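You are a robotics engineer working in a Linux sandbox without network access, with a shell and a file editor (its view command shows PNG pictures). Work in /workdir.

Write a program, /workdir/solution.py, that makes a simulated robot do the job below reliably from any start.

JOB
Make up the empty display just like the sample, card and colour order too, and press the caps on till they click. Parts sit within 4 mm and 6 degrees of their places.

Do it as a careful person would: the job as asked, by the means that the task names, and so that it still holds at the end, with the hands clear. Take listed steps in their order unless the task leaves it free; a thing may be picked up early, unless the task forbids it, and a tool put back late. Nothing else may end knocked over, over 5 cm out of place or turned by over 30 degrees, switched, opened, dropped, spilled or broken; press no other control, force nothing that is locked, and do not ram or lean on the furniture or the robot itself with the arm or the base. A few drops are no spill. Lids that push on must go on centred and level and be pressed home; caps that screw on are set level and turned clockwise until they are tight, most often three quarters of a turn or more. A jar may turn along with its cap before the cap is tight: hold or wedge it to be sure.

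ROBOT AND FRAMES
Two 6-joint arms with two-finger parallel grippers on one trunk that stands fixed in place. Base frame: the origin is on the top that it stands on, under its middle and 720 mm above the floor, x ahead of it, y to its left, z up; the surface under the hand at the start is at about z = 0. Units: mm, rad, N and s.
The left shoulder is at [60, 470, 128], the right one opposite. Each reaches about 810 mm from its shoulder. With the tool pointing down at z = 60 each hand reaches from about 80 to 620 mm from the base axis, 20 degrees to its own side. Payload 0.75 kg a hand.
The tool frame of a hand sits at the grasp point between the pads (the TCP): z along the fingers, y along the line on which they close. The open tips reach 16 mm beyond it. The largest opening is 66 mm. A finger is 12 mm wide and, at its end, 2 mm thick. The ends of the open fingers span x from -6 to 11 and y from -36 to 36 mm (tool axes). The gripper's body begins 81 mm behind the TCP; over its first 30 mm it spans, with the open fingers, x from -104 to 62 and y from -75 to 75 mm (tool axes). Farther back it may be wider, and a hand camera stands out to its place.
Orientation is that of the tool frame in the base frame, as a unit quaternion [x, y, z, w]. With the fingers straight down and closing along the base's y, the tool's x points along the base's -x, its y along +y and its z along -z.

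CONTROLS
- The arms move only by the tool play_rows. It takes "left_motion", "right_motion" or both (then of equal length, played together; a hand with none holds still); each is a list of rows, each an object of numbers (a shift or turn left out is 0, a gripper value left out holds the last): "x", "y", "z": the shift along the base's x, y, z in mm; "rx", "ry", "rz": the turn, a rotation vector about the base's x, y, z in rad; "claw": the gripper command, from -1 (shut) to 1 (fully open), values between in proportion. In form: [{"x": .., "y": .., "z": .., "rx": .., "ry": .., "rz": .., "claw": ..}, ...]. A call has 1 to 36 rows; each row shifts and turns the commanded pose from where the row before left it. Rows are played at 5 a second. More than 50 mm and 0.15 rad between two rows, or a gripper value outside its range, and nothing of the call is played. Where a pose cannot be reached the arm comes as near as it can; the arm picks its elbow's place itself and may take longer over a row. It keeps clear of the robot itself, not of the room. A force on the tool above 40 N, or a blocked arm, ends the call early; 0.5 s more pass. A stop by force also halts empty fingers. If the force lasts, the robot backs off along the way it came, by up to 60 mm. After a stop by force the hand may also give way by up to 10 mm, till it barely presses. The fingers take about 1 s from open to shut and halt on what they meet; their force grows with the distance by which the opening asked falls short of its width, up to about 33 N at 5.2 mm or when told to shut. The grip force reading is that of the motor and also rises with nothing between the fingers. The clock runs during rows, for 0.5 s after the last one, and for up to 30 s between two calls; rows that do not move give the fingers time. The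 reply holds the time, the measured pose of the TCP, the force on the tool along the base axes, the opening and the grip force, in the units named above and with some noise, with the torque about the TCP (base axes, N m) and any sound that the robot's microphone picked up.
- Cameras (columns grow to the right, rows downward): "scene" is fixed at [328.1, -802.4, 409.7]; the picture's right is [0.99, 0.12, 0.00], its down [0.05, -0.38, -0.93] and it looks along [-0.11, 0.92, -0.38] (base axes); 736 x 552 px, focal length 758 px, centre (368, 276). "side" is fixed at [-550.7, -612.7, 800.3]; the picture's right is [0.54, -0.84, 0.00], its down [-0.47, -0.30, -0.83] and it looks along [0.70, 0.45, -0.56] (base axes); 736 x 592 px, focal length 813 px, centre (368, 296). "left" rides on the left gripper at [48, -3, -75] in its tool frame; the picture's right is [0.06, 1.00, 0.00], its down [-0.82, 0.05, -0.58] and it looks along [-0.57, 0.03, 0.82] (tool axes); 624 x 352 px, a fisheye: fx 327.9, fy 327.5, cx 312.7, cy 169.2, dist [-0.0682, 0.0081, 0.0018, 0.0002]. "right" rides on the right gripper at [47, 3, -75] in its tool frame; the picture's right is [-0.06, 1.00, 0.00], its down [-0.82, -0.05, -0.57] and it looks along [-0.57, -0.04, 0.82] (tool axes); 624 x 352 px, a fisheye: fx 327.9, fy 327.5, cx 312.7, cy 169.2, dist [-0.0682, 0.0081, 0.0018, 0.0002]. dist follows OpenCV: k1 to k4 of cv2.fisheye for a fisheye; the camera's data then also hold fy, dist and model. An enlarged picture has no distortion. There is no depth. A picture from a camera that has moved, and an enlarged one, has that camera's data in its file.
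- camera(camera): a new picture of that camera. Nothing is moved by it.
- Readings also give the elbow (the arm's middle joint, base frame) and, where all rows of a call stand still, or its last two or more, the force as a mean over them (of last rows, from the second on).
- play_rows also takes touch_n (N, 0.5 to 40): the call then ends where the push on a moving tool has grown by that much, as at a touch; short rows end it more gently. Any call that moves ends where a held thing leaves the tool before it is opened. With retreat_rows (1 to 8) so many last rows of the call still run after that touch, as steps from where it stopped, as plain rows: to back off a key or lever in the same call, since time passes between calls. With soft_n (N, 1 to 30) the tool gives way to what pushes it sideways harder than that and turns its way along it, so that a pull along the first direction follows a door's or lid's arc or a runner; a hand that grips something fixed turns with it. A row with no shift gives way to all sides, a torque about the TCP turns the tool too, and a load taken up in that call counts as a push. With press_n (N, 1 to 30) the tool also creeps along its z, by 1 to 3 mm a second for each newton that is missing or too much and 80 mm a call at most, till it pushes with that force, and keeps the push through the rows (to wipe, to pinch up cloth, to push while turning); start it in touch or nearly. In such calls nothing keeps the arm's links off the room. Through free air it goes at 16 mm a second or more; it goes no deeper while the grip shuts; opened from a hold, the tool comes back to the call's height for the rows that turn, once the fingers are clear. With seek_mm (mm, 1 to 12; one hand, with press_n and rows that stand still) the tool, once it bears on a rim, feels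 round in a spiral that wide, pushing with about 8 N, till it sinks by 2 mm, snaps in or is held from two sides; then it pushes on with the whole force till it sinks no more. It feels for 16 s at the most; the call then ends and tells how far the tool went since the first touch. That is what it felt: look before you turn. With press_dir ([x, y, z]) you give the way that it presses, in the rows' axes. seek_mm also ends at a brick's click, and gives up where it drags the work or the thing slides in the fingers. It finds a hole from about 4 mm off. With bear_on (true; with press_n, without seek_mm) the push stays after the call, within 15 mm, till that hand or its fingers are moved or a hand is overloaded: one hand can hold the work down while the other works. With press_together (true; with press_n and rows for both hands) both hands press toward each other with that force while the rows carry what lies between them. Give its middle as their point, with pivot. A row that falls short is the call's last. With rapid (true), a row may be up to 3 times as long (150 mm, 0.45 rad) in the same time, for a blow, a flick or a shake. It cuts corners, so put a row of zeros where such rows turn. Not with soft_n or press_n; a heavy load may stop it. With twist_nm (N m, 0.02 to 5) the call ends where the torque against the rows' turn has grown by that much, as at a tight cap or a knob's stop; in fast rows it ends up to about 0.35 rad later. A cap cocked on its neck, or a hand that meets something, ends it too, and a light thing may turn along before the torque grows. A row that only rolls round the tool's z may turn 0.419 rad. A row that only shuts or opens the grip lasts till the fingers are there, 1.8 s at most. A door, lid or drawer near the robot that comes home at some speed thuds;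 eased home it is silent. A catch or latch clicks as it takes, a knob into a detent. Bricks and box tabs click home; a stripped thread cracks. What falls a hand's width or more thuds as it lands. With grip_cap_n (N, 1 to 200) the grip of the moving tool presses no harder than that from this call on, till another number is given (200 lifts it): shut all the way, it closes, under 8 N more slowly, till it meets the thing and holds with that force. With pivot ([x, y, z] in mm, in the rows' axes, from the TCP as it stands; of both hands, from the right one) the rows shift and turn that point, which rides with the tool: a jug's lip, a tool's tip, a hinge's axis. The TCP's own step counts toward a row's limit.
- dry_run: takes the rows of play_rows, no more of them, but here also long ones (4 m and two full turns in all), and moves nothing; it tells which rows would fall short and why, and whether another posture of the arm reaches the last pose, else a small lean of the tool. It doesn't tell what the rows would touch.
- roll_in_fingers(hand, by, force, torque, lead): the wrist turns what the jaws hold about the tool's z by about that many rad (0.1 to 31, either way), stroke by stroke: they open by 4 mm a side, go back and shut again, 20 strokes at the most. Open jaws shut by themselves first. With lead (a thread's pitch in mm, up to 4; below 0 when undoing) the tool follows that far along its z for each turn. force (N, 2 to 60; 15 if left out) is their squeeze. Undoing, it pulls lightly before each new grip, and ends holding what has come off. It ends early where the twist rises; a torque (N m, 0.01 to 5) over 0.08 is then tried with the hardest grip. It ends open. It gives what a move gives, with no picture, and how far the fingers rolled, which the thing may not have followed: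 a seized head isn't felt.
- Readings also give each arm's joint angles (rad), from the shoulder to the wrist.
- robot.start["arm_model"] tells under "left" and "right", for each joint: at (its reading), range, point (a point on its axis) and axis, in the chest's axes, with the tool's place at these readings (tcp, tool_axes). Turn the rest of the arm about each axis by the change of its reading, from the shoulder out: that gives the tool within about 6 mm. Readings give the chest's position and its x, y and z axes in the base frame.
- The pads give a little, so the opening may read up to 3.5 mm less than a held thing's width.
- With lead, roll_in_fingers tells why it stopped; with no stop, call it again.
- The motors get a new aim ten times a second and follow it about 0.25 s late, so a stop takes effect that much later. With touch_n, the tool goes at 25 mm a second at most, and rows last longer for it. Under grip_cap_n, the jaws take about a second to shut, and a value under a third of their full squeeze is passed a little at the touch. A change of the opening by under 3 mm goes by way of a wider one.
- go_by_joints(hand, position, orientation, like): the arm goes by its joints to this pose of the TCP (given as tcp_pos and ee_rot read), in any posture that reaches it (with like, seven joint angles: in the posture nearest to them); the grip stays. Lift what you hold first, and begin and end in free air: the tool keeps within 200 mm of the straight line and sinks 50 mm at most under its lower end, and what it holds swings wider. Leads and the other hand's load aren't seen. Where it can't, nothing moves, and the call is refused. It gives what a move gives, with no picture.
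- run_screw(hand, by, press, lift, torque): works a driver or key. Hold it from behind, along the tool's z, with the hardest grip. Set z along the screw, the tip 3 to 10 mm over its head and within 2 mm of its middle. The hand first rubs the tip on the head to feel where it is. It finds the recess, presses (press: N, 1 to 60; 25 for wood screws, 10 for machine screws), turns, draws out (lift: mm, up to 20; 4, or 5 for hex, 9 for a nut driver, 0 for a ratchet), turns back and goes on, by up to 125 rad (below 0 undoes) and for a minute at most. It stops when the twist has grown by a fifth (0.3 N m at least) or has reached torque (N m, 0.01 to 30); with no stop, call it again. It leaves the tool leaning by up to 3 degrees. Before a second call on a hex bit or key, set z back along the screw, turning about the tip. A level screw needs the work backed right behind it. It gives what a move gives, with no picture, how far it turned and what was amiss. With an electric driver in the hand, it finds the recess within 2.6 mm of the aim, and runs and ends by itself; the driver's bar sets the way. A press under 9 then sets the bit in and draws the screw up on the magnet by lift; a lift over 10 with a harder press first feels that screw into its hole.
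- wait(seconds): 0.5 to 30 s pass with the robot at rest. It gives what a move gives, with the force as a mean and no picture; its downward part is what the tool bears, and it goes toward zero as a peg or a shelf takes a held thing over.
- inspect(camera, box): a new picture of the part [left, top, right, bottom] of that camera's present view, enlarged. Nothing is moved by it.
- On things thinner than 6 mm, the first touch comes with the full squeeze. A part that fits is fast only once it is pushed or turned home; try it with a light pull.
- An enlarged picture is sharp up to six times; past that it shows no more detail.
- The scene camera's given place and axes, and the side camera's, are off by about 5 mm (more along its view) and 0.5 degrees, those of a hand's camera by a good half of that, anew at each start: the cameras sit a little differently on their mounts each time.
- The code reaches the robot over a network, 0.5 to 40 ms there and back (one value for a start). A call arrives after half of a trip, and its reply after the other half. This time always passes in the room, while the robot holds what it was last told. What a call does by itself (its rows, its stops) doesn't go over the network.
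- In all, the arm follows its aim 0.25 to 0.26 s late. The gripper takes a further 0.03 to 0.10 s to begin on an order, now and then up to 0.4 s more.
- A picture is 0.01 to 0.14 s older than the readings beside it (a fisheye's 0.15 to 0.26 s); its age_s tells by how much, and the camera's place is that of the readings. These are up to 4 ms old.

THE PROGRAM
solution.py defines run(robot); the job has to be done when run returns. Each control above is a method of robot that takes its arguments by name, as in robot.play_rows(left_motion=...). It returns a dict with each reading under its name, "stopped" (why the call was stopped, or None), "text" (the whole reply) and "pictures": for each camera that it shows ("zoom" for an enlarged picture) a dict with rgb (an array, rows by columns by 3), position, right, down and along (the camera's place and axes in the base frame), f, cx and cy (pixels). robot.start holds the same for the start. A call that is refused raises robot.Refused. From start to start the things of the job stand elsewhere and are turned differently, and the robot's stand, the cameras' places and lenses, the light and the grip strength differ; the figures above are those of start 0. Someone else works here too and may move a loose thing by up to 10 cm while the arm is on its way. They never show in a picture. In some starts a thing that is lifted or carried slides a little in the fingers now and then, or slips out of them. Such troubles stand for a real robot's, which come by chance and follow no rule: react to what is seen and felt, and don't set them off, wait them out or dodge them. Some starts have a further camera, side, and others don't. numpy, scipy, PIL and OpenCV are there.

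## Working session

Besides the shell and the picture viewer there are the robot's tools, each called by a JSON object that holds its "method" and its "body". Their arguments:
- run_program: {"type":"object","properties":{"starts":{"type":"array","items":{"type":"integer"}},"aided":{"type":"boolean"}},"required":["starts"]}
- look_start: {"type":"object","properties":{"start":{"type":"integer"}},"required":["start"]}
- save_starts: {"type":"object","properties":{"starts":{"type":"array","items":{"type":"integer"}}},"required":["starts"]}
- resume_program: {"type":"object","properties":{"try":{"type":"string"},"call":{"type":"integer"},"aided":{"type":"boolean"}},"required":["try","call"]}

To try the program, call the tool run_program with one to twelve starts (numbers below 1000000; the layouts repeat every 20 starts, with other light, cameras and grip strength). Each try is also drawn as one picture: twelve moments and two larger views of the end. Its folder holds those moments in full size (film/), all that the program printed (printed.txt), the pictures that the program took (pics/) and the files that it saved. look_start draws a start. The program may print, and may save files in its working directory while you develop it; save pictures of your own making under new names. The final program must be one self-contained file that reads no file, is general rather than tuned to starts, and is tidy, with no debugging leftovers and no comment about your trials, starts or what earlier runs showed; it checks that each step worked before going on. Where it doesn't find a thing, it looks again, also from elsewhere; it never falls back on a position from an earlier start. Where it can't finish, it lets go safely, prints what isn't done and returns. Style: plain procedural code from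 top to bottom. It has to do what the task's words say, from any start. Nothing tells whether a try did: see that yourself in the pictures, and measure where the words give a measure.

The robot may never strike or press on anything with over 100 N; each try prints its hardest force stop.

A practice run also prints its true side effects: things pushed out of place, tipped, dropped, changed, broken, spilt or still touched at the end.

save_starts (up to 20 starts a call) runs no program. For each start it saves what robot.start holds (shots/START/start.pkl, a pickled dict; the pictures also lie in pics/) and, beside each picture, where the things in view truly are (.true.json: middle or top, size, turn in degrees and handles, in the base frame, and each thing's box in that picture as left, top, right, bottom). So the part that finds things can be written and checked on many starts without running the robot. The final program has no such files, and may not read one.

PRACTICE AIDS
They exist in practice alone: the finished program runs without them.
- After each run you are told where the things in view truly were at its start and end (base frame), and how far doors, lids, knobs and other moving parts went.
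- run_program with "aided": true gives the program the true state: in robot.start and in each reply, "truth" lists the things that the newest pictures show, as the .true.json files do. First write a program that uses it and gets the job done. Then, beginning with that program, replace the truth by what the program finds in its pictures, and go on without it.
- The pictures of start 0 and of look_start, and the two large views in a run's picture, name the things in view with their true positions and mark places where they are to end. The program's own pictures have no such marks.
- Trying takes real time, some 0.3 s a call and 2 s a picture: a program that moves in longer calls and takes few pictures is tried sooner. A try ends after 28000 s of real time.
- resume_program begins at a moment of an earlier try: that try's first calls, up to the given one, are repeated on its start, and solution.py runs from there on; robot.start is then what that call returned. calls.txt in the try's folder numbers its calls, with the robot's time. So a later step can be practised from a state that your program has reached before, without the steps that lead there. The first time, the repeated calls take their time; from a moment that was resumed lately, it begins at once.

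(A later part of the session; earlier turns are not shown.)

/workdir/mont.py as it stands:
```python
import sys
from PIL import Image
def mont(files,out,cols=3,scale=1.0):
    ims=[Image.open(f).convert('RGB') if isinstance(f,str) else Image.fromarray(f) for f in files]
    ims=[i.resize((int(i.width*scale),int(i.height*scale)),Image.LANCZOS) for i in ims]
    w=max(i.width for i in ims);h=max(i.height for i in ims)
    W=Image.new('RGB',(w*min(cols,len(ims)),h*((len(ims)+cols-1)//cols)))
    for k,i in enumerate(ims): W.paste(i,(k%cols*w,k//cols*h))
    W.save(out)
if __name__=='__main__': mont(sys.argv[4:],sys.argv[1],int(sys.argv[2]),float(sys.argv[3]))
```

{"method": "run_program", "body": {"starts": [20,21,23,24,25,26,27,28,29,30,31,32]}}

```text
start 20: the program ran to its end; ended at 885 s after 547 calls; force stops 0; side effects: none; picture: runs/021_start20/film.png
truly, at the start (base frame, mm): display block middle [231.0, -107.0, 17.0], turned -160.0 degrees; header card middle [496.0, 111.0, 79.0], turned -75.0 degrees; clear tube middle [255.0, 204.0, 52.0], turned -68.0 degrees; brown cone middle [347.0, -237.0, 48.0], turned -88.0 degrees; clear tube middle [274.0, 158.0, 52.0], turned -68.0 degrees; pink cone middle [297.0, -239.0, 48.0], turned -88.0 degrees; clear tube middle [302.0, 223.0, 52.0], turned -68.0 degrees; white cone middle [349.0, -287.0, 48.0], turned -88.0 degrees; clear tube middle [320.0, 176.0, 52.0], turned -68.0 degrees; green cone middle [299.0, -289.0, 48.0], turned -88.0 degrees; brown cap middle [444.0, -262.0, 8.0], turned -12.0 degrees; pink cap middle [397.0, 29.0, 8.0], turned 20.0 degrees; white cap middle [401.0, -157.0, 8.0], turned 87.0 degrees; green cap middle [135.0, -215.0, 8.0], turned 154.0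 degrees; card holder middle [494.0, 110.0, 12.0], turned -75.0 degrees; tube rack middle [288.0, 190.0, 15.0], turned -68.0 degrees
truly, at the end (base frame, mm): display block middle [231.0, -108.0, 17.0], turned -159.0 degrees; header card middle [241.0, -135.0, 81.0], turned -158.0 degrees; clear tube middle [290.0, -68.0, 55.0], turned 144.0 degrees; brown cone middle [291.0, -69.0, 54.0], turned 165.0 degrees; clear tube middle [247.0, -85.0, 55.0], turned 147.0 degrees; pink cone middle [247.0, -86.0, 54.0], turned 147.0 degrees; clear tube middle [204.0, -102.0, 55.0], turned 119.0 degrees; white cone middle [203.0, -103.0, 54.0], turned 178.0 degrees; clear tube middle [160.0, -118.0, 55.0], turned 119.0 degrees; green cone middle [161.0, -118.0, 54.0], turned 177.0 degrees; brown cap middle [290.0, -68.0, 97.0], turned 5.0 degrees; pink cap middle [247.0, -85.0, 97.0], turned 22.0 degrees; white cap middle [204.0, -102.0, 97.0], turned 114.0 degrees; green cap middle [160.0, -118.0, 97.0], turned -37.0 degrees; cone rack middle [320.0, -266.0, 14.0], turned -89.0 degrees; tube rack middle [288.0, 190.0, 15.0], turned -69.0 degrees
The display is made up.

start 21: the program ran to its end; ended at 908 s after 513 calls; force stops 0; side effects: none; picture: runs/021_start21/film.png
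truly, at the start (base frame, mm): display block middle [117.0, 238.0, 17.0], turned 47.0 degrees; header card middle [469.0, 159.0, 79.0], turned -86.0 degrees; clear tube middle [265.0, 313.0, 52.0], turned -94.0 degrees; brown cone middle [426.0, -166.0, 48.0], turned -96.0 degrees; clear tube middle [261.0, 263.0, 52.0], turned -94.0 degrees; pink cone middle [377.0, -161.0, 48.0], turned -96.0 degrees; clear tube middle [315.0, 309.0, 52.0], turned -94.0 degrees; white cone middle [421.0, -216.0, 48.0], turned -96.0 degrees; clear tube middle [311.0, 259.0, 52.0], turned -94.0 degrees; green cone middle [372.0, -211.0, 48.0], turned -96.0 degrees; brown cap middle [337.0, 113.0, 8.0], turned 105.0 degrees; pink cap middle [349.0, 178.0, 8.0], turned -85.0 degrees; white cap middle [285.0, -268.0, 8.0], turned 10.0 degrees; green cap middle [382.0, 64.0, 8.0], turned 91.0 degrees; cone rack middle [399.0, -189.0, 14.0], turned -96.0 degrees; tube rack middle [288.0, 286.0, 15.0], turned -94.0 degrees
truly, at the end (base frame, mm): display block middle [118.0, 237.0, 17.0], turned 47.0 degrees; header card middle [99.0, 256.0, 81.0], turned 47.0 degrees; clear tube middle [83.0, 176.0, 55.0], turned -20.0 degrees; brown cone middle [84.0, 175.0, 54.0], turned 33.0 degrees; clear tube middle [114.0, 210.0, 55.0], turned -4.0 degrees; pink cone middle [114.0, 210.0, 54.0], turned 62.0 degrees; clear tube middle [146.0, 243.0, 55.0], turned -130.0 degrees; white cone middle [144.0, 242.0, 54.0], turned -173.0 degrees; clear tube middle [177.0, 277.0, 55.0], turned -133.0 degrees; green cone middle [178.0, 277.0, 54.0], turned -12.0 degrees; brown cap middle [83.0, 176.0, 97.0], turned 72.0 degrees; pink cap middle [114.0, 210.0, 97.0], turned -117.0 degrees; white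 cap middle [146.0, 243.0, 97.0], turned 162.0 degrees; green cap middle [177.0, 277.0, 97.0], turned -166.0 degrees; tube rack middle [284.0, 290.0, 15.0], turned -94.0 degrees
The display is made up.

start 23: the program ran to its end; ended at 833 s after 511 calls; force stops 0; side effects: none; picture: runs/021_start23/film.png
truly, at the start (base frame, mm): display block middle [200.0, -156.0, 17.0], turned 77.0 degrees; header card middle [402.0, 172.0, 79.0], turned -70.0 degrees; clear tube middle [220.0, 139.0, 52.0], turned -60.0 degrees; brown cone middle [417.0, -305.0, 48.0], turned -88.0 degrees; clear tube middle [246.0, 96.0, 52.0], turned -60.0 degrees; pink cone middle [367.0, -307.0, 48.0], turned -88.0 degrees; clear tube middle [264.0, 164.0, 52.0], turned -60.0 degrees; white cone middle [419.0, -355.0, 48.0], turned -88.0 degrees; clear tube middle [289.0, 121.0, 52.0], turned -60.0 degrees; green cone middle [369.0, -357.0, 48.0], turned -88.0 degrees; brown cap middle [335.0, -74.0, 8.0], turned 50.0 degrees; pink cap middle [404.0, -458.0, 8.0], turned -62.0 degrees; white cap middle [268.0, 5.0, 8.0], turned -131.0 degrees; green cap middle [118.0, 43.0, 8.0], turned -112.0 degrees; tube rack middle [255.0, 130.0, 15.0], turned -60.0 degrees; card holder middle [400.0, 171.0, 12.0], turned -70.0 degrees
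truly, at the end (base frame, mm): display block middle [200.0, -156.0, 17.0], turned 77.0 degrees; header card middle [171.0, -150.0, 81.0], turned 78.0 degrees; clear tube middle [201.0, -227.0, 55.0], turned 28.0 degrees; brown cone middle [200.0, -229.0, 54.0], turned -54.0 degrees; clear tube middle [211.0, -182.0, 55.0], turned 97.0 degrees; pink cone middle [210.0, -182.0, 54.0], turned -24.0 degrees; clear tube middle [220.0, -137.0, 55.0], turned -63.0 degrees; white cone middle [220.0, -137.0, 54.0], turned -13.0 degrees; clear tube middle [230.0, -93.0, 55.0], turned -84.0 degrees; green cone middle [230.0, -93.0, 54.0], turned 108.0 degrees; brown cap middle [201.0, -227.0, 97.0], turned 55.0 degrees; pink cap middle [211.0, -182.0, 97.0], turned 9.0 degrees; white cap middle [220.0, -137.0, 97.0], turned -30.0 degrees; green cap middle [230.0, -93.0, 97.0], turned -75.0 degrees; cone rack middle [390.0, -332.0, 14.0], turned -88.0 degrees
The display is made up.

start 24: the program ran to its end; ended at 820 s after 503 calls; force stops 0; side effects: none; picture: runs/021_start24/film.png
truly, at the start (base frame, mm): display block middle [424.0, 1.0, 17.0], turned -19.0 degrees; header card middle [397.0, 195.0, 79.0], turned -88.0 degrees; clear tube middle [256.0, 231.0, 52.0], turned -116.0 degrees; brown cone middle [365.0, -191.0, 48.0], turned -60.0 degrees; clear tube middle [234.0, 186.0, 52.0], turned -116.0 degrees; pink cone middle [321.0, -216.0, 48.0], turned -60.0 degrees; clear tube middle [301.0, 209.0, 52.0], turned -116.0 degrees; white cone middle [390.0, -235.0, 48.0], turned -60.0 degrees; clear tube middle [279.0, 164.0, 52.0], turned -116.0 degrees; green cone middle [346.0, -259.0, 48.0], turned -60.0 degrees; brown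 cap middle [285.0, -109.0, 8.0], turned -169.0 degrees; pink cap middle [231.0, -333.0, 8.0], turned -79.0 degrees; white cap middle [221.0, -61.0, 8.0], turned 123.0 degrees; green cap middle [139.0, -236.0, 8.0], turned -114.0 degrees; card holder middle [395.0, 195.0, 12.0], turned -88.0 degrees; tube rack middle [268.0, 198.0, 15.0], turned -116.0 degrees
truly, at the end (base frame, mm): display block middle [424.0, 2.0, 17.0], turned -19.0 degrees; header card middle [433.0, 26.0, 81.0], turned -19.0 degrees; clear tube middle [441.0, -22.0, 55.0], turned 156.0 degrees; brown cone middle [354.0, 9.0, 54.0], turned 78.0 degrees; clear tube middle [353.0, 9.0, 55.0], turned 104.0 degrees; pink cone middle [396.0, -5.0, 54.0], turned 156.0 degrees; clear tube middle [484.0, -36.0, 55.0], turned 116.0 degrees; white cone middle [442.0, -21.0, 54.0], turned 44.0 degrees; clear tube middle [397.0, -7.0, 55.0], turned 105.0 degrees; green cone middle [487.0, -36.0, 54.0], turned 63.0 degrees; brown cap middle [353.0, 9.0, 97.0], turned 4.0 degrees; pink cap middle [397.0, -7.0, 97.0], turned 142.0 degrees; white cap middle [441.0, -22.0, 97.0], turned -119.0 degrees; green cap middle [484.0, -36.0, 97.0], turned -3.0 degrees; cone rack middle [352.0, -228.0, 14.0], turned -60.0 degrees; tube rack middle [265.0, 202.0, 15.0], turned -117.0 degrees
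The display is made up.

start 25: the program ran to its end; ended at 807 s after 505 calls; force stops 0; side effects: none; picture: runs/021_start25/film.png
truly, at the start (base frame, mm): display block middle [358.0, 10.0, 17.0], turned 33.0 degrees; header card middle [408.0, 225.0, 79.0], turned -92.0 degrees; clear tube middle [251.0, 296.0, 52.0], turned -87.0 degrees; brown cone middle [464.0, -131.0, 48.0], turned -65.0 degrees; clear tube middle [254.0, 246.0, 52.0], turned -87.0 degrees; pink cone middle [419.0, -152.0, 48.0], turned -65.0 degrees; clear tube middle [301.0, 298.0, 52.0], turned -87.0 degrees; white cone middle [485.0, -176.0, 48.0], turned -65.0 degrees; clear tube middle [304.0, 248.0, 52.0], turned -87.0 degrees; green cone middle [440.0, -197.0, 48.0], turned -65.0 degrees; brown cap middle [165.0, 6.0, 8.0], turned -21.0 degrees; pink cap middle [103.0, -1.0, 8.0], turned -87.0 degrees; white cap middle [346.0, -225.0, 8.0], turned 56.0 degrees; green cap middle [281.0, -261.0, 8.0], turned 33.0 degrees; card holder middle [405.0, 225.0, 12.0], turned -92.0 degrees; cone rack middle [452.0, -164.0, 14.0], turned -65.0 degrees
truly, at the end (base frame, mm): display block middle [359.0, 10.0, 17.0], turned 33.0 degrees; header card middle [343.0, 35.0, 81.0], turned 33.0 degrees; clear tube middle [309.0, -42.0, 55.0], turned 55.0 degrees; brown cone middle [309.0, -41.0, 54.0], turned -63.0 degrees; clear tube middle [348.0, -16.0, 55.0], turned 30.0 degrees; pink cone middle [348.0, -16.0, 54.0], turned 81.0 degrees; clear tube middle [386.0, 9.0, 55.0], turned -129.0 degrees; white cone middle [387.0, 7.0, 54.0], turned -48.0 degrees; clear tube middle [426.0, 34.0, 55.0], turned -84.0 degrees; green cone middle [428.0, 32.0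, 54.0], turned 37.0 degrees; brown cap middle [309.0, -42.0, 97.0], turned 91.0 degrees; pink cap middle [348.0, -16.0, 97.0], turned 33.0 degrees; white cap middle [386.0, 9.0, 97.0], turned -144.0 degrees; green cap middle [426.0, 34.0, 97.0], turned -166.0 degrees; tube rack middle [273.0, 275.0, 15.0], turned -87.0 degrees; card holder middle [404.0, 225.0, 12.0], turned -92.0 degrees
The display is made up.

start 26: the program ran to its end; ended at 805 s after 484 calls; force stops 0; side effects: none; picture: runs/021_start26/film.png
truly, at the start (base frame, mm): display block middle [452.0, 16.0, 17.0], turned -88.0 degrees; header card middle [440.0, 253.0, 79.0], turned -72.0 degrees; clear tube middle [238.0, 179.0, 52.0], turned -90.0 degrees; brown cone middle [341.0, -68.0, 48.0], turned -85.0 degrees; clear tube middle [238.0, 129.0, 52.0], turned -90.0 degrees; pink cone middle [291.0, -72.0, 48.0], turned -85.0 degrees; clear tube middle [288.0, 178.0, 52.0], turned -90.0 degrees; white cone middle [345.0, -118.0, 48.0], turned -85.0 degrees; clear tube middle [288.0, 128.0, 52.0], turned -90.0 degrees; green cone middle [295.0, -122.0, 48.0], turned -85.0 degrees; brown cap middle [149.0, 70.0, 8.0], turned -129.0 degrees; pink cap middle [424.0, -150.0, 8.0], turned 116.0 degrees; white cap middle [497.0, -243.0, 8.0], turned 102.0 degrees; green cap middle [217.0, -14.0, 8.0], turned 54.0 degrees; cone rack middle [318.0, -95.0, 14.0], turned -85.0 degrees; tube rack middle [263.0, 154.0, 15.0], turned -90.0 degrees
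truly, at the end (base frame, mm): display block middle [451.0, 15.0, 17.0], turned -89.0 degrees; header card middle [481.0, 15.0, 81.0], turned -88.0 degrees; clear tube middle [434.0, 84.0, 55.0], turned -81.0 degrees; brown cone middle [434.0, 84.0, 54.0], turned -71.0 degrees; clear tube middle [435.0, 39.0, 55.0], turned 39.0 degrees; pink cone middle [435.0, 39.0, 54.0], turned -71.0 degrees; clear tube middle [436.0, -8.0, 55.0], turned 117.0 degrees; white cone middle [436.0, -8.0, 54.0], turned 178.0 degrees; clear tube middle [437.0, -54.0, 55.0], turned -113.0 degrees; green cone middle [436.0, -53.0, 54.0], turned 147.0 degrees; brown cap middle [434.0, 84.0, 97.0], turned 31.0 degrees; pink cap middle [435.0, 39.0, 97.0], turned 44.0 degrees; white cap middle [436.0, -8.0, 97.0], turned 125.0 degrees; green cap middle [437.0, -54.0, 97.0], turned -106.0 degrees; card holder middle [437.0, 252.0, 12.0], turned -72.0 degrees
The display is made up.

start 27: the program ran to its end; ended at 1314 s after 728 calls; force stops 0; side effects: none; picture: runs/021_start27/film.png
truly, at the start (base frame, mm): display block middle [237.0, -13.0, 17.0], turned 178.0 degrees; header card middle [434.0, 231.0, 79.0], turned -114.0 degrees; clear tube middle [188.0, 146.0, 52.0], turned -93.0 degrees; brown cone middle [435.0, -161.0, 48.0], turned -93.0 degrees; clear tube middle [185.0, 96.0, 52.0], turned -93.0 degrees; pink cone middle [385.0, -158.0, 48.0], turned -93.0 degrees; clear tube middle [238.0, 144.0, 52.0], turned -93.0 degrees; white cone middle [432.0, -211.0, 48.0], turned -93.0 degrees; clear tube middle [235.0, 94.0, 52.0], turned -93.0 degrees; green cone middle [382.0, -208.0, 48.0], turned -93.0 degrees; brown cap middle [403.0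, 58.0, 8.0], turned -14.0 degrees; pink cap middle [213.0, -100.0, 8.0], turned -65.0 degrees; white cap middle [244.0, -253.0, 8.0], turned 135.0 degrees; green cap middle [347.0, 114.0, 8.0], turned 127.0 degrees; cone rack middle [409.0, -185.0, 14.0], turned -93.0 degrees; tube rack middle [212.0, 120.0, 15.0], turned -93.0 degrees
truly, at the end (base frame, mm): display block middle [237.0, -12.0, 17.0], turned 177.0 degrees; header card middle [235.0, -42.0, 81.0], turned 177.0 degrees; clear tube middle [215.0, 4.0, 55.0], turned -82.0 degrees; brown cone middle [373.0, 32.0, 30.0], turned 123.0 degrees; clear tube middle [306.0, 1.0, 55.0], turned 27.0 degrees; pink cone middle [261.0, 1.0, 54.0], turned 54.0 degrees; clear tube middle [168.0, 7.0, 55.0], turned -93.0 degrees; white cone middle [216.0, 2.0, 54.0], turned 79.0 degrees; clear tube middle [260.0, 2.0, 55.0], turned 22.0 degrees; green cone middle [170.0, 5.0, 54.0], turned 66.0 degrees; brown cap middle [403.0, 58.0, 8.0], turned -14.0 degrees; pink cap middle [260.0, 2.0, 97.0], turned -64.0 degrees; white cap middle [215.0, 4.0, 97.0], turned -72.0 degrees; green cap middle [168.0, 7.0, 97.0], turned -96.0 degrees; card holder middle [430.0, 234.0, 12.0], turned -114.0 degrees
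Looking again: the brown cone does not sit in its place.
Looking again: the brown cone is not found.
Looking again: the brown cone is not found.
Looking again: the brown cone is not found.
Looking again: the brown cone is not found.
Looking again: the brown cone is not found.
Looking again: the brown cone is not found.
Not in place: brown cone, brown cap.

start 28: the program ran to its end; ended at 946 s after 586 calls; force stops 0; side effects: none; picture: runs/021_start28/film.png
truly, at the start (base frame, mm): display block middle [230.0, -54.0, 17.0], turned -63.0 degrees; header card middle [394.0, 57.0, 79.0], turned -95.0 degrees; clear tube middle [122.0, 198.0, 52.0], turned -63.0 degrees; brown cone middle [276.0, -223.0, 48.0], turned -100.0 degrees; clear tube middle [145.0, 154.0, 52.0], turned -63.0 degrees; pink cone middle [227.0, -215.0, 48.0], turned -100.0 degrees; clear tube middle [167.0, 221.0, 52.0], turned -63.0 degrees; white cone middle [268.0, -272.0, 48.0], turned -100.0 degrees; clear tube middle [189.0, 176.0, 52.0], turned -63.0 degrees; green cone middle [218.0, -264.0, 48.0], turned -100.0 degrees; brown cap middle [46.0, -206.0, 8.0], turned 84.0 degrees; pink cap middle [367.0, -163.0, 8.0], turned 76.0 degrees; white cap middle [50.0, -106.0, 8.0], turned 19.0 degrees; green cap middle [457.0, -233.0, 8.0], turned 153.0 degrees; card holder middle [391.0, 58.0, 12.0], turned -95.0 degrees; tube rack middle [156.0, 187.0, 15.0], turned -63.0 degrees
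truly, at the end (base frame, mm): display block middle [230.0, -54.0, 17.0], turned -63.0 degrees; header card middle [254.0, -42.0, 81.0], turned -63.0 degrees; clear tube middle [185.0, 0.0, 55.0], turned 151.0 degrees; brown cone middle [187.0, -1.0, 54.0], turned 82.0 degrees; clear tube middle [206.0, -41.0, 55.0], turned 151.0 degrees; pink cone middle [206.0, -40.0, 54.0], turned 62.0 degrees; clear tube middle [226.0, -81.0, 55.0], turned 144.0 degrees; white cone middle [226.0, -80.0, 54.0], turned 72.0 degrees; clear tube middle [247.0, -122.0, 55.0], turned 147.0 degrees; green cone middle [248.0, -122.0, 54.0], turned 54.0 degrees; brown cap middle [185.0, 0.0, 97.0], turned 117.0 degrees; pink cap middle [206.0, -41.0, 97.0], turned 101.0 degrees; white cap middle [226.0, -81.0, 97.0], turned 124.0 degrees; green cap middle [247.0, -122.0, 97.0], turned 62.0 degrees; cone rack middle [247.0, -244.0, 14.0], turned -100.0 degrees
Looking again: the green cap is not where it was.
The display is made up.

start 29: the program ran to its end; ended at 925 s after 561 calls; force stops 0; side effects: none; picture: runs/021_start29/film.png
truly, at the start (base frame, mm): display block middle [274.0, -25.0, 17.0], turned 4.0 degrees; header card middle [384.0, 210.0, 79.0], turned -80.0 degrees; clear tube middle [187.0, 244.0, 52.0], turned -70.0 degrees; brown cone middle [471.0, -135.0, 48.0], turned -78.0 degrees; clear tube middle [205.0, 197.0, 52.0], turned -70.0 degrees; pink cone middle [422.0, -145.0, 48.0], turned -78.0 degrees; clear tube middle [234.0, 262.0, 52.0], turned -70.0 degrees; white cone middle [482.0, -184.0, 48.0], turned -78.0 degrees; clear tube middle [252.0, 215.0, 52.0], turned -70.0 degrees; green cone middle [433.0, -194.0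, 48.0], turned -78.0 degrees; brown cap middle [327.0, -359.0, 8.0], turned -129.0 degrees; pink cap middle [428.0, 69.0, 8.0], turned 84.0 degrees; white cap middle [67.0, -81.0, 8.0], turned -35.0 degrees; green cap middle [292.0, -167.0, 8.0], turned 23.0 degrees; cone rack middle [452.0, -165.0, 14.0], turned -78.0 degrees; card holder middle [382.0, 209.0, 12.0], turned -80.0 degrees
truly, at the end (base frame, mm): display block middle [274.0, -25.0, 17.0], turned 4.0 degrees; header card middle [271.0, 1.0, 81.0], turned 4.0 degrees; clear tube middle [205.0, -46.0, 55.0], turned -180.0 degrees; brown cone middle [204.0, -46.0, 54.0], turned -45.0 degrees; clear tube middle [252.0, -43.0, 55.0], turned 179.0 degrees; pink cone middle [251.0, -43.0, 54.0], turned 167.0 degrees; clear tube middle [298.0, -39.0, 55.0], turned 161.0 degrees; white cone middle [297.0, -40.0, 54.0], turned -54.0 degrees; clear tube middle [343.0, -36.0, 55.0], turned -178.0 degrees; green cone middle [343.0, -37.0, 54.0], turned 171.0 degrees; brown cap middle [205.0, -46.0, 97.0], turned -86.0 degrees; pink cap middle [252.0, -43.0, 97.0], turned 83.0 degrees; white cap middle [298.0, -39.0, 97.0], turned -144.0 degrees; green cap middle [343.0, -36.0, 97.0], turned -156.0 degrees; tube rack middle [216.0, 234.0, 15.0], turned -70.0 degrees; card holder middle [380.0, 210.0, 12.0], turned -80.0 degrees
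Looking again: the card does not sit in its place.
The display is made up.

start 30: the program ran to its end; ended at 809 s after 509 calls; force stops 0; side effects: none; picture: runs/021_start30/film.png
truly, at the start (base frame, mm): display block middle [320.0, 115.0, 17.0], turned -44.0 degrees; header card middle [504.0, 256.0, 79.0], turned -77.0 degrees; clear tube middle [337.0, 356.0, 52.0], turned -106.0 degrees; brown cone middle [408.0, -175.0, 48.0], turned -103.0 degrees; clear tube middle [323.0, 308.0, 52.0], turned -106.0 degrees; pink cone middle [360.0, -163.0, 48.0], turned -103.0 degrees; clear tube middle [385.0, 342.0, 52.0], turned -106.0 degrees; white cone middle [397.0, -223.0, 48.0], turned -103.0 degrees; clear tube middle [371.0, 294.0, 52.0], turned -106.0 degrees; green cone middle [348.0, -212.0, 48.0], turned -103.0 degrees; brown cap middle [157.0, -133.0, 8.0], turned -99.0 degrees; pink cap middle [290.0, -219.0, 8.0], turned -174.0 degrees; white cap middle [333.0, -74.0, 8.0], turned -171.0 degrees; green cap middle [468.0, 101.0, 8.0], turned -85.0 degrees; cone rack middle [378.0, -193.0, 14.0], turned -103.0 degrees; tube rack middle [354.0, 325.0, 15.0], turned -106.0 degrees
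truly, at the end (base frame, mm): display block middle [320.0, 115.0, 17.0], turned -44.0 degrees; header card middle [340.0, 136.0, 81.0], turned -44.0 degrees; clear tube middle [326.0, 88.0, 55.0], turned -134.0 degrees; brown cone middle [260.0, 152.0, 54.0], turned -158.0 degrees; clear tube middle [259.0, 152.0, 55.0], turned -139.0 degrees; pink cone middle [295.0, 119.0, 54.0], turned 155.0 degrees; clear tube middle [358.0, 56.0, 55.0], turned 163.0 degrees; white cone middle [323.0, 86.0, 54.0], turned -173.0 degrees; clear tube middle [292.0, 120.0, 55.0], turned -107.0 degrees; green cone middle [360.0, 57.0, 54.0], turned 149.0 degrees; brown cap middle [259.0, 152.0, 97.0], turned 136.0 degrees; pink cap middle [292.0, 120.0, 97.0], turned 87.0 degrees; white cap middle [326.0, 88.0, 97.0], turned -167.0 degrees; green cap middle [358.0, 56.0, 97.0], turned -104.0 degrees; tube rack middle [349.0, 328.0, 15.0], turned -105.0 degrees
The display is made up.

start 31: the program ran to its end; ended at 932 s after 549 calls; force stops 0; side effects: none; picture: runs/021_start31/film.png
truly, at the start (base frame, mm): display block middle [397.0, -12.0, 17.0], turned 175.0 degrees; header card middle [462.0, 238.0, 79.0], turned -119.0 degrees; clear tube middle [258.0, 213.0, 52.0], turned -81.0 degrees; brown cone middle [336.0, -147.0, 48.0], turned -92.0 degrees; clear tube middle [266.0, 164.0, 52.0], turned -81.0 degrees; pink cone middle [286.0, -145.0, 48.0], turned -92.0 degrees; clear tube middle [308.0, 221.0, 52.0], turned -81.0 degrees; white cone middle [334.0, -197.0, 48.0], turned -92.0 degrees; clear tube middle [316.0, 172.0, 52.0], turned -81.0 degrees; green cone middle [284.0, -195.0, 48.0], turned -92.0 degrees; brown cap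 middle [283.0, 81.0, 8.0], turned 10.0 degrees; pink cap middle [219.0, -329.0, 8.0], turned 150.0 degrees; white cap middle [411.0, 132.0, 8.0], turned 35.0 degrees; green cap middle [149.0, -143.0, 8.0], turned -69.0 degrees; cone rack middle [310.0, -171.0, 14.0], turned -92.0 degrees; tube rack middle [287.0, 193.0, 15.0], turned -81.0 degrees
truly, at the end (base frame, mm): display block middle [397.0, -11.0, 17.0], turned 174.0 degrees; header card middle [395.0, -39.0, 81.0], turned 174.0 degrees; clear tube middle [468.0, -2.0, 55.0], turned 149.0 degrees; brown cone middle [470.0, -1.0, 54.0], turned 168.0 degrees; clear tube middle [422.0, 3.0, 55.0], turned 149.0 degrees; pink cone middle [424.0, 1.0, 54.0], turned 171.0 degrees; clear tube middle [376.0, 8.0, 55.0], turned 117.0 degrees; white cone middle [373.0, 7.0, 54.0], turned 137.0 degrees; clear tube middle [330.0, 12.0, 55.0], turned 134.0 degrees; green cone middle [330.0, 13.0, 54.0], turned 136.0 degrees; brown cap middle [468.0, -2.0, 97.0], turned 160.0 degrees; pink cap middle [422.0, 3.0, 97.0], turned 13.0 degrees; white cap middle [376.0, 8.0, 97.0], turned 3.0 degrees; green cap middle [330.0, 12.0, 97.0], turned 138.0 degrees; tube rack middle [285.0, 195.0, 15.0], turned -80.0 degrees
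Looking again: the brown cap is not where it was.
The display is made up.

start 32: the program ran to its end; ended at 949 s after 560 calls; force stops 0; side effects: none; picture: runs/021_start32/film.png
truly, at the start (base frame, mm): display block middle [239.0, -225.0, 17.0], turned -5.0 degrees; header card middle [438.0, 126.0, 79.0], turned -100.0 degrees; clear tube middle [298.0, 179.0, 52.0], turned -127.0 degrees; brown cone middle [453.0, -205.0, 48.0], turned -88.0 degrees; clear tube middle [268.0, 139.0, 52.0], turned -127.0 degrees; pink cone middle [403.0, -206.0, 48.0], turned -88.0 degrees; clear tube middle [338.0, 149.0, 52.0], turned -127.0 degrees; white cone middle [455.0, -255.0, 48.0], turned -88.0 degrees; clear tube middle [308.0, 109.0, 52.0], turned -127.0 degrees; green cone middle [405.0, -256.0, 48.0], turned -88.0 degrees; brown cap middle [331.0, -86.0, 8.0], turned 105.0 degrees; pink cap middle [357.0, -354.0, 8.0], turned -22.0 degrees; white cap middle [401.0, -118.0, 8.0], turned -90.0 degrees; green cap middle [579.0, -203.0, 8.0], turned 85.0 degrees; tube rack middle [303.0, 144.0, 15.0], turned -127.0 degrees; card holder middle [436.0, 127.0, 12.0], turned -100.0 degrees
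truly, at the end (base frame, mm): display block middle [240.0, -225.0, 17.0], turned -5.0 degrees; header card middle [243.0, -196.0, 81.0], turned -5.0 degrees; clear tube middle [261.0, -243.0, 55.0], turned -27.0 degrees; brown cone middle [169.0, -235.0, 54.0], turned -50.0 degrees; clear tube middle [169.0, -234.0, 55.0], turned 101.0 degrees; pink cone middle [214.0, -239.0, 54.0], turned -53.0 degrees; clear tube middle [307.0, -247.0, 55.0], turned -58.0 degrees; white cone middle [261.0, -242.0, 54.0], turned -54.0 degrees; clear tube middle [215.0, -239.0, 55.0], turned 86.0 degrees; green cone middle [307.0, -247.0, 54.0], turned -69.0 degrees; brown cap middle [169.0, -234.0, 97.0], turned 117.0 degrees; pink cap middle [215.0, -239.0, 97.0], turned 141.0 degrees; white cap middle [261.0, -243.0, 97.0], turned -80.0 degrees; green cap middle [307.0, -247.0, 97.0], turned -99.0 degrees; cone rack middle [424.0, -232.0, 14.0], turned -89.0 degrees
Looking again: the card does not go into its slot.
The display is made up.
```

```bash
cd /workdir && grep -E "TROUBLE|BLOCKED|MOVED|LOST|STOPPED|TEXT" runs/021_start*/log.txt | cut -c1-190 | grep -v "heard: a c" | head -90; grep -n "PLAN brown cone" -A42 runs/021_start27/log.txt | cut -c1-200
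```

```text
runs/021_start20/log.txt:[103 201s] BLOCKED tube 2 0 0 0
runs/021_start20/log.txt:[151 270s] BLOCKED tube 3 0 0 0
runs/021_start20/log.txt:[344 571s] TEXT heard: snap
runs/021_start20/log.txt:[376 618s] TEXT heard: snap
runs/021_start20/log.txt:[413 672s] TEXT heard: snap
runs/021_start20/log.txt:[448 722s] TEXT heard: snap
runs/021_start20/log.txt:[500 824s] BLOCKED card 0 0 0
runs/021_start20/log.txt:[514 838s] BLOCKED card 0 0.70 0.20
runs/021_start21/log.txt:[324 602s] TEXT heard: snap
runs/021_start21/log.txt:[358 653s] TEXT heard: snap
runs/021_start21/log.txt:[414 751s] TEXT heard: snap
runs/021_start21/log.txt:[452 808s] TEXT heard: snap
runs/021_start21/log.txt:[488 871s] BLOCKED card 0 0 0
runs/021_start23/log.txt:[328 554s] TEXT heard: snap
runs/021_start23/log.txt:[372 616s] TEXT heard: snap
runs/021_start23/log.txt:[409 669s] TEXT heard: snap
runs/021_start23/log.txt:[439 713s] TEXT heard: snap
runs/021_start24/log.txt:[324 554s] TEXT heard: snap
runs/021_start24/log.txt:[364 609s] TEXT heard: snap
runs/021_start24/log.txt:[396 660s] TEXT heard: snap
runs/021_start24/log.txt:[428 706s] TEXT heard: snap
runs/021_start24/log.txt:[463 768s] BLOCKED card 0 0 0
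runs/021_start24/log.txt:[471 776s] BLOCKED card 0 0.70 0.20
runs/021_start25/log.txt:[137 260s] BLOCKED tube 3 0 0 0
runs/021_start25/log.txt:[147 272s] BLOCKED tube 3 0 0.70 0.20
runs/021_start25/log.txt:[194 333s] BLOCKED tube 4 0 0 0
runs/021_start25/log.txt:[357 579s] TEXT heard: snap
runs/021_start25/log.txt:[387 629s] TEXT heard: snap
runs/021_start25/log.txt:[423 684s] TEXT heard: snap
runs/021_start25/log.txt:[453 729s] TEXT heard: snap
runs/021_start26/log.txt:[331 569s] TEXT heard: snap
runs/021_start26/log.txt:[361 617s] TEXT heard: snap
runs/021_start26/log.txt:[393 657s] TEXT heard: snap
runs/021_start26/log.txt:[425 715s] TEXT heard: snap
runs/021_start27/log.txt:[182 320s] BLOCKED tube 4 0 0 0
runs/021_start27/log.txt:[229 392s] TROUBLE the brown cone does not sit in its place
runs/021_start27/log.txt:[273 487s] LOST brown cone False
runs/021_start27/log.txt:[273 487s] TROUBLE the brown cone is not found
runs/021_start27/log.txt:[311 564s] LOST brown cone False
runs/021_start27/log.txt:[311 564s] TROUBLE the brown cone is not found
runs/021_start27/log.txt:[349 642s] LOST brown cone False
runs/021_start27/log.txt:[349 642s] TROUBLE the brown cone is not found
runs/021_start27/log.txt:[387 719s] LOST brown cone False
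runs/021_start27/log.txt:[387 719s] TROUBLE the brown cone is not found
runs/021_start27/log.txt:[425 799s] LOST brown cone False
runs/021_start27/log.txt:[425 799s] TROUBLE the brown cone is not found
runs/021_start27/log.txt:[463 877s] LOST brown cone False
runs/021_start27/log.txt:[463 877s] TROUBLE the brown cone is not found
runs/021_start27/log.txt:[501 957s] LOST brown cone False
runs/021_start27/log.txt:[606 1127s] TEXT heard: snap
runs/021_start27/log.txt:[634 1169s] TEXT heard: snap
runs/021_start27/log.txt:[671 1233s] TEXT heard: snap
runs/021_start27/log.txt:[702 1277s] BLOCKED card 0 0 0
runs/021_start28/log.txt:[64 145s] BLOCKED tube 1 0 0 0
runs/021_start28/log.txt:[71 153s] BLOCKED tube 1 0 0.70 0.20
runs/021_start28/log.txt:[114 215s] BLOCKED tube 2 0 0 0
runs/021_start28/log.txt:[125 228s] BLOCKED tube 2 0 0.70 0.20
runs/021_start28/log.txt:[171 294s] BLOCKED tube 3 0 0 0
runs/021_start28/log.txt:[182 306s] BLOCKED tube 3 0 0.70 0.20
runs/021_start28/log.txt:[195 322s] BLOCKED tube 3 0 -0.70 -0.20
runs/021_start28/log.txt:[239 388s] BLOCKED tube 4 0 0 0
runs/021_start28/log.txt:[251 403s] BLOCKED tube 4 0 0.70 0.20
runs/021_start28/log.txt:[403 651s] TEXT heard: snap
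runs/021_start28/log.txt:[433 697s] TEXT heard: snap
runs/021_start28/log.txt:[463 739s] TEXT heard: snap
runs/021_start28/log.txt:[472 751s] TROUBLE the green cap is not where it was
runs/021_start28/log.txt:[509 827s] MOVED green cap (0.97 [ 64.21 -29.29   0.01])
runs/021_start28/log.txt:[512 834s] LOST green cap (0.96 [ 517.04 -263.99   -0.04])
runs/021_start28/log.txt:[538 876s] TEXT heard: snap
runs/021_start29/log.txt:[69 153s] BLOCKED tube 1 0 0 0
runs/021_start29/log.txt:[154 282s] BLOCKED tube 3 0 0 0
runs/021_start29/log.txt:[203 348s] BLOCKED tube 4 0 0 0
runs/021_start29/log.txt:[363 601s] TEXT heard: snap
runs/021_start29/log.txt:[392 647s] TEXT heard: snap
runs/021_start29/log.txt:[430 705s] TEXT heard: snap
runs/021_start29/log.txt:[459 747s] TEXT heard: snap
runs/021_start29/log.txt:[520 838s] TROUBLE the card does not sit in its place
runs/021_start30/log.txt:[99 186s] BLOCKED tube 2 0 0 0
runs/021_start30/log.txt:[174 289s] BLOCKED tube 4 0 0 0
runs/021_start30/log.txt:[186 304s] BLOCKED tube 4 0 0.70 0.20
runs/021_start30/log.txt:[352 576s] TEXT heard: snap
runs/021_start30/log.txt:[386 626s] TEXT heard: snap
runs/021_start30/log.txt:[415 674s] TEXT heard: snap
runs/021_start30/log.txt:[447 726s] TEXT heard: snap
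runs/021_start30/log.txt:[481 774s] BLOCKED card 0 0 0
runs/021_start31/log.txt:[176 312s] BLOCKED tube 4 0 0 0
runs/021_start31/log.txt:[313 538s] TROUBLE the brown cap is not where it was
runs/021_start31/log.txt:[350 611s] MOVED brown cap (0.94 [69.35 18.28 -0.06])
runs/021_start31/log.txt:[353 621s] LOST brown cap (0.94 [347.17 103.93  -0.11])
runs/021_start31/log.txt:[380 670s] TEXT heard: snap
133:[196 335s] PLAN brown cone 0.01 0.01 right 10.00 [ 1.69  3.46 86.44]
134-[199 344s]   fit cone rack 0.99 104 [ 0.48  2.62 -1.36  0.    0.02  0.24]
135-[199 344s]   fit brown cone 0.55 98 [-0.   -0.05  0.02 -0.2   0.42 -0.  ]
136-[201 347s] settle right 1 [0.32 1.85 1.02] [ 0.1  -0.13  0.08]
137-[202 347s]   fit brown cone 0.55 120 [-0.07  0.12  0.02  0.16 -0.2  -0.  ]
138-[204 350s] settle right 2 [-0.8   0.4  -1.29] [-0.11  0.13  0.  ]
139-[205 353s] gripped brown cone 9.60
140-[209 365s] watch left 1.84 [120.  38. 315.] 300.00
141-[212 371s]   block right 0.94 114 [-0.4   0.13  0.09  0.02  0.17  0.1 ]
142-[212 371s]   block left 0.88 613 [ 0.05  0.68  0.69  0.21 -0.19  0.16]
143-[212 371s]   fit tube 1 0.71 218 [-0.16 -0.09 -0.03 -0.1   0.07  0.  ]
144-[212 371s]   wider 0.35 (0.35 0.35 0.20 0.27 0.26 0.14 0.62)
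145-[212 371s]   held brown cone 0.62 223 [ 9.9  18.58  3.45 12.89 -6.71 -0.1 ]
146-[215 374s]   block right 0.83 65 [-0.24 -0.25 -0.02  0.    0.   -0.02]
147-[215 374s]   block left 0.87 622 [ 0.03  0.91  0.75  0.24 -0.2   0.22]
148-[215 374s]   fit tube 1 0.57 189 [-0.08 -0.07  0.06 -0.03  0.08  0.  ]
149-[215 374s]   held brown cone 0.63 220 [ 0.39 -0.39 -0.04 -0.15 -0.13 -0.01]
150-[219 380s] settle right 4 [ 0.05 -0.27  1.36] [-0.05  0.01 -0.16]
151-[219 380s] going in [-0.17  0.22 97.36  0.05  0.01 -0.16]
152-[220 382s] going in [-0.15 -1.56 79.13 -0.25  0.18  0.23]
153-[221 383s] going in [ 0.57 -1.23 59.68  0.05 -0.14 -0.03]
154-[222 385s] going in [ 0.6   0.03 40.33  0.14 -0.16 -0.05]
155-[223 386s] going in [-0.7  -2.12 32.92 -0.33  0.15  0.28]
156-[229 392s]   block right 0.93 172 [-0.44 -0.98  0.66  0.    0.02 -0.03]
157-[229 392s]   block left 0.87 625 [ 0.55  1.81 -0.06  0.2  -0.22  0.21]
158-[229 392s]   fit brown cone 0.24 101 [-0.96 -0.35  0.11  0.64 -1.84  0.  ]
159-[229 392s] TROUBLE the brown cone does not sit in its place
160-[267 472s]   fit block 0.65 1019 [-0.56  1.05  0.85  0.   -0.06 -0.06]
161-[267 472s]   fit cone rack 0.73 393 [-1.43 -2.41  0.07  0.02 -0.02 -0.08]
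162-[267 472s]   fit tube rack 0.84 765 [ 2.28 -0.36 -0.27  0.02 -0.02  0.97]
163-[267 472s]   fit holder 0.78 303 [ 0.15  0.1  -0.53 -0.02  0.01 -0.32]
164-[267 472s]   fit brown cap 0.81 138 [ 0.47 -0.23 -0.12 -0.    0.    0.  ]
165-[267 472s]   fit pink cap 0.86 147 [ 0.18 -0.08  0.13 -0.   -0.    0.  ]
166-[267 472s]   fit white cap 0.90 148 [ 0.15  0.16  0.04 -0.   -0.   -0.  ]
167-[267 472s]   fit green cap 0.87 141 [ 0.48 -0.32 -0.18  0.    0.    0.  ]
168-[267 472s] watch right 3.96 [270.  38. 225.] 300.00
169-[270 481s]   fit block 0.97 639 [ 2.55 -2.35 -0.53 -0.2  -0.24  0.25]
170-[270 481s]   fit brown cone 0.25 88 [ 0.73  0.25 -1.27 -0.46  1.15  0.  ]
171-[270 481s] watch right 1.91 [255.  38. 270.] 300.00
172-[273 487s]   fit cone rack 0.95 237 [0.77 2.86 0.54 0.12 0.13 0.14]
173-[273 487s]   fit brown cone 0.00 76 [ 0. -0. -0.  0.  0.  0.]
174-[273 487s] LOST brown cone False
175-[273 487s] TROUBLE the brown cone is not found
```

View /workdir/runs/021_start27/film.png

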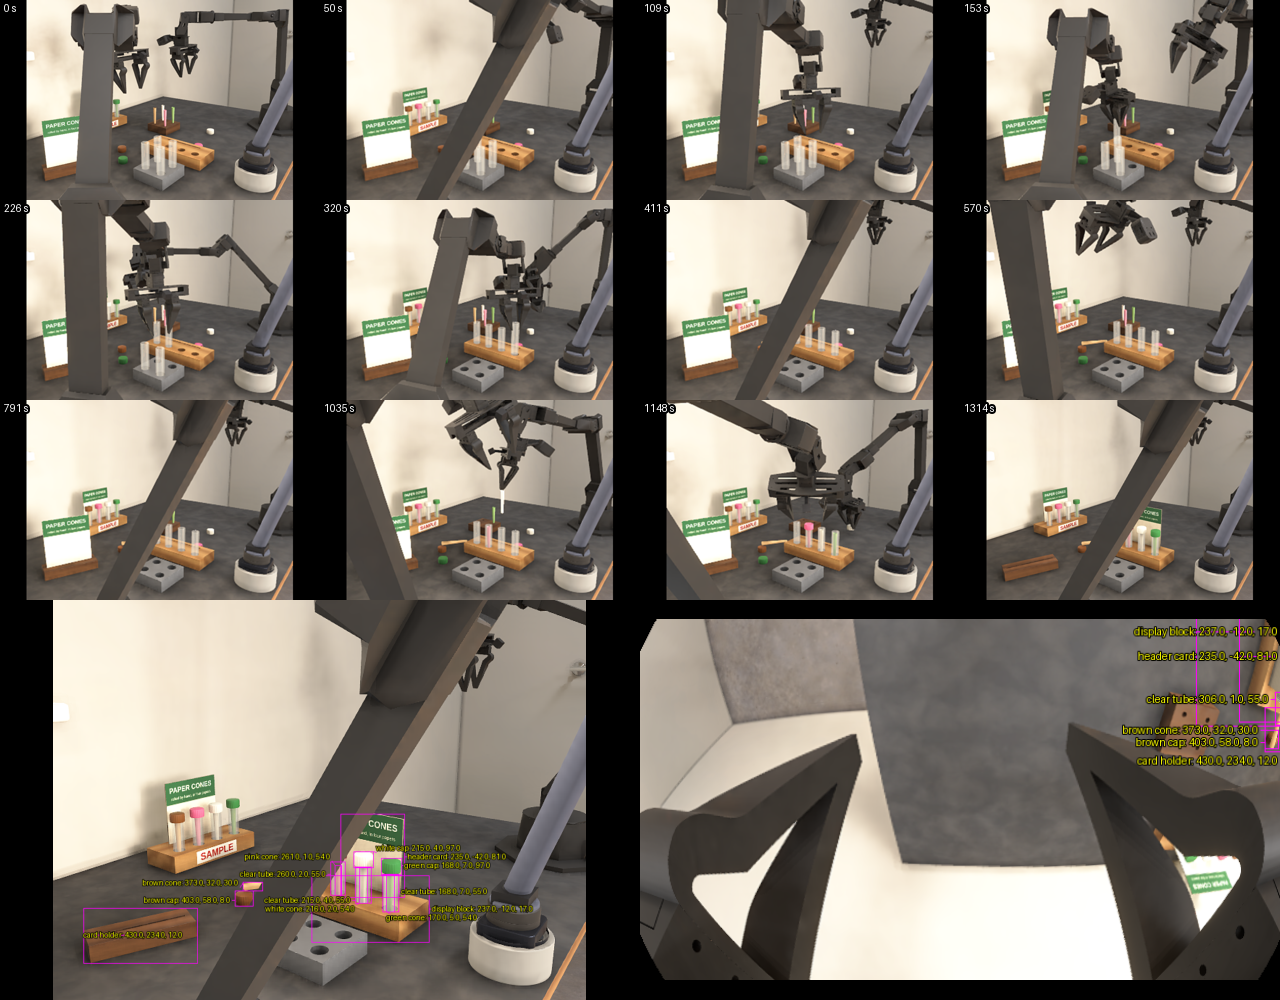

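```bash
cd /workdir && ls runs/021_start27/dbg | grep -E "^0(199|202|212|215|229)"; python3 mont.py v/m.jpg 3 0.9 runs/021_start27/dbg/0202*cone* runs/021_start27/dbg/0212*cone* runs/021_start27/dbg/0215*cone* runs/021_start27/dbg/0229*cone*
```

```text
0199_067_conerack.jpg
0199_068_browncone.jpg
0202_069_browncone.jpg
0212_070_block.jpg
0212_071_block.jpg
0212_072_tube1.jpg
0212_073_tube1.jpg
0212_074_browncone.jpg
0212_075_browncone.jpg
0215_076_block.jpg
0215_077_block.jpg
0215_078_tube1.jpg
0215_079_tube1.jpg
0215_080_browncone.jpg
0215_081_browncone.jpg
0229_082_block.jpg
0229_083_block.jpg
0229_084_browncone.jpg
0229_085_browncone.jpg
```

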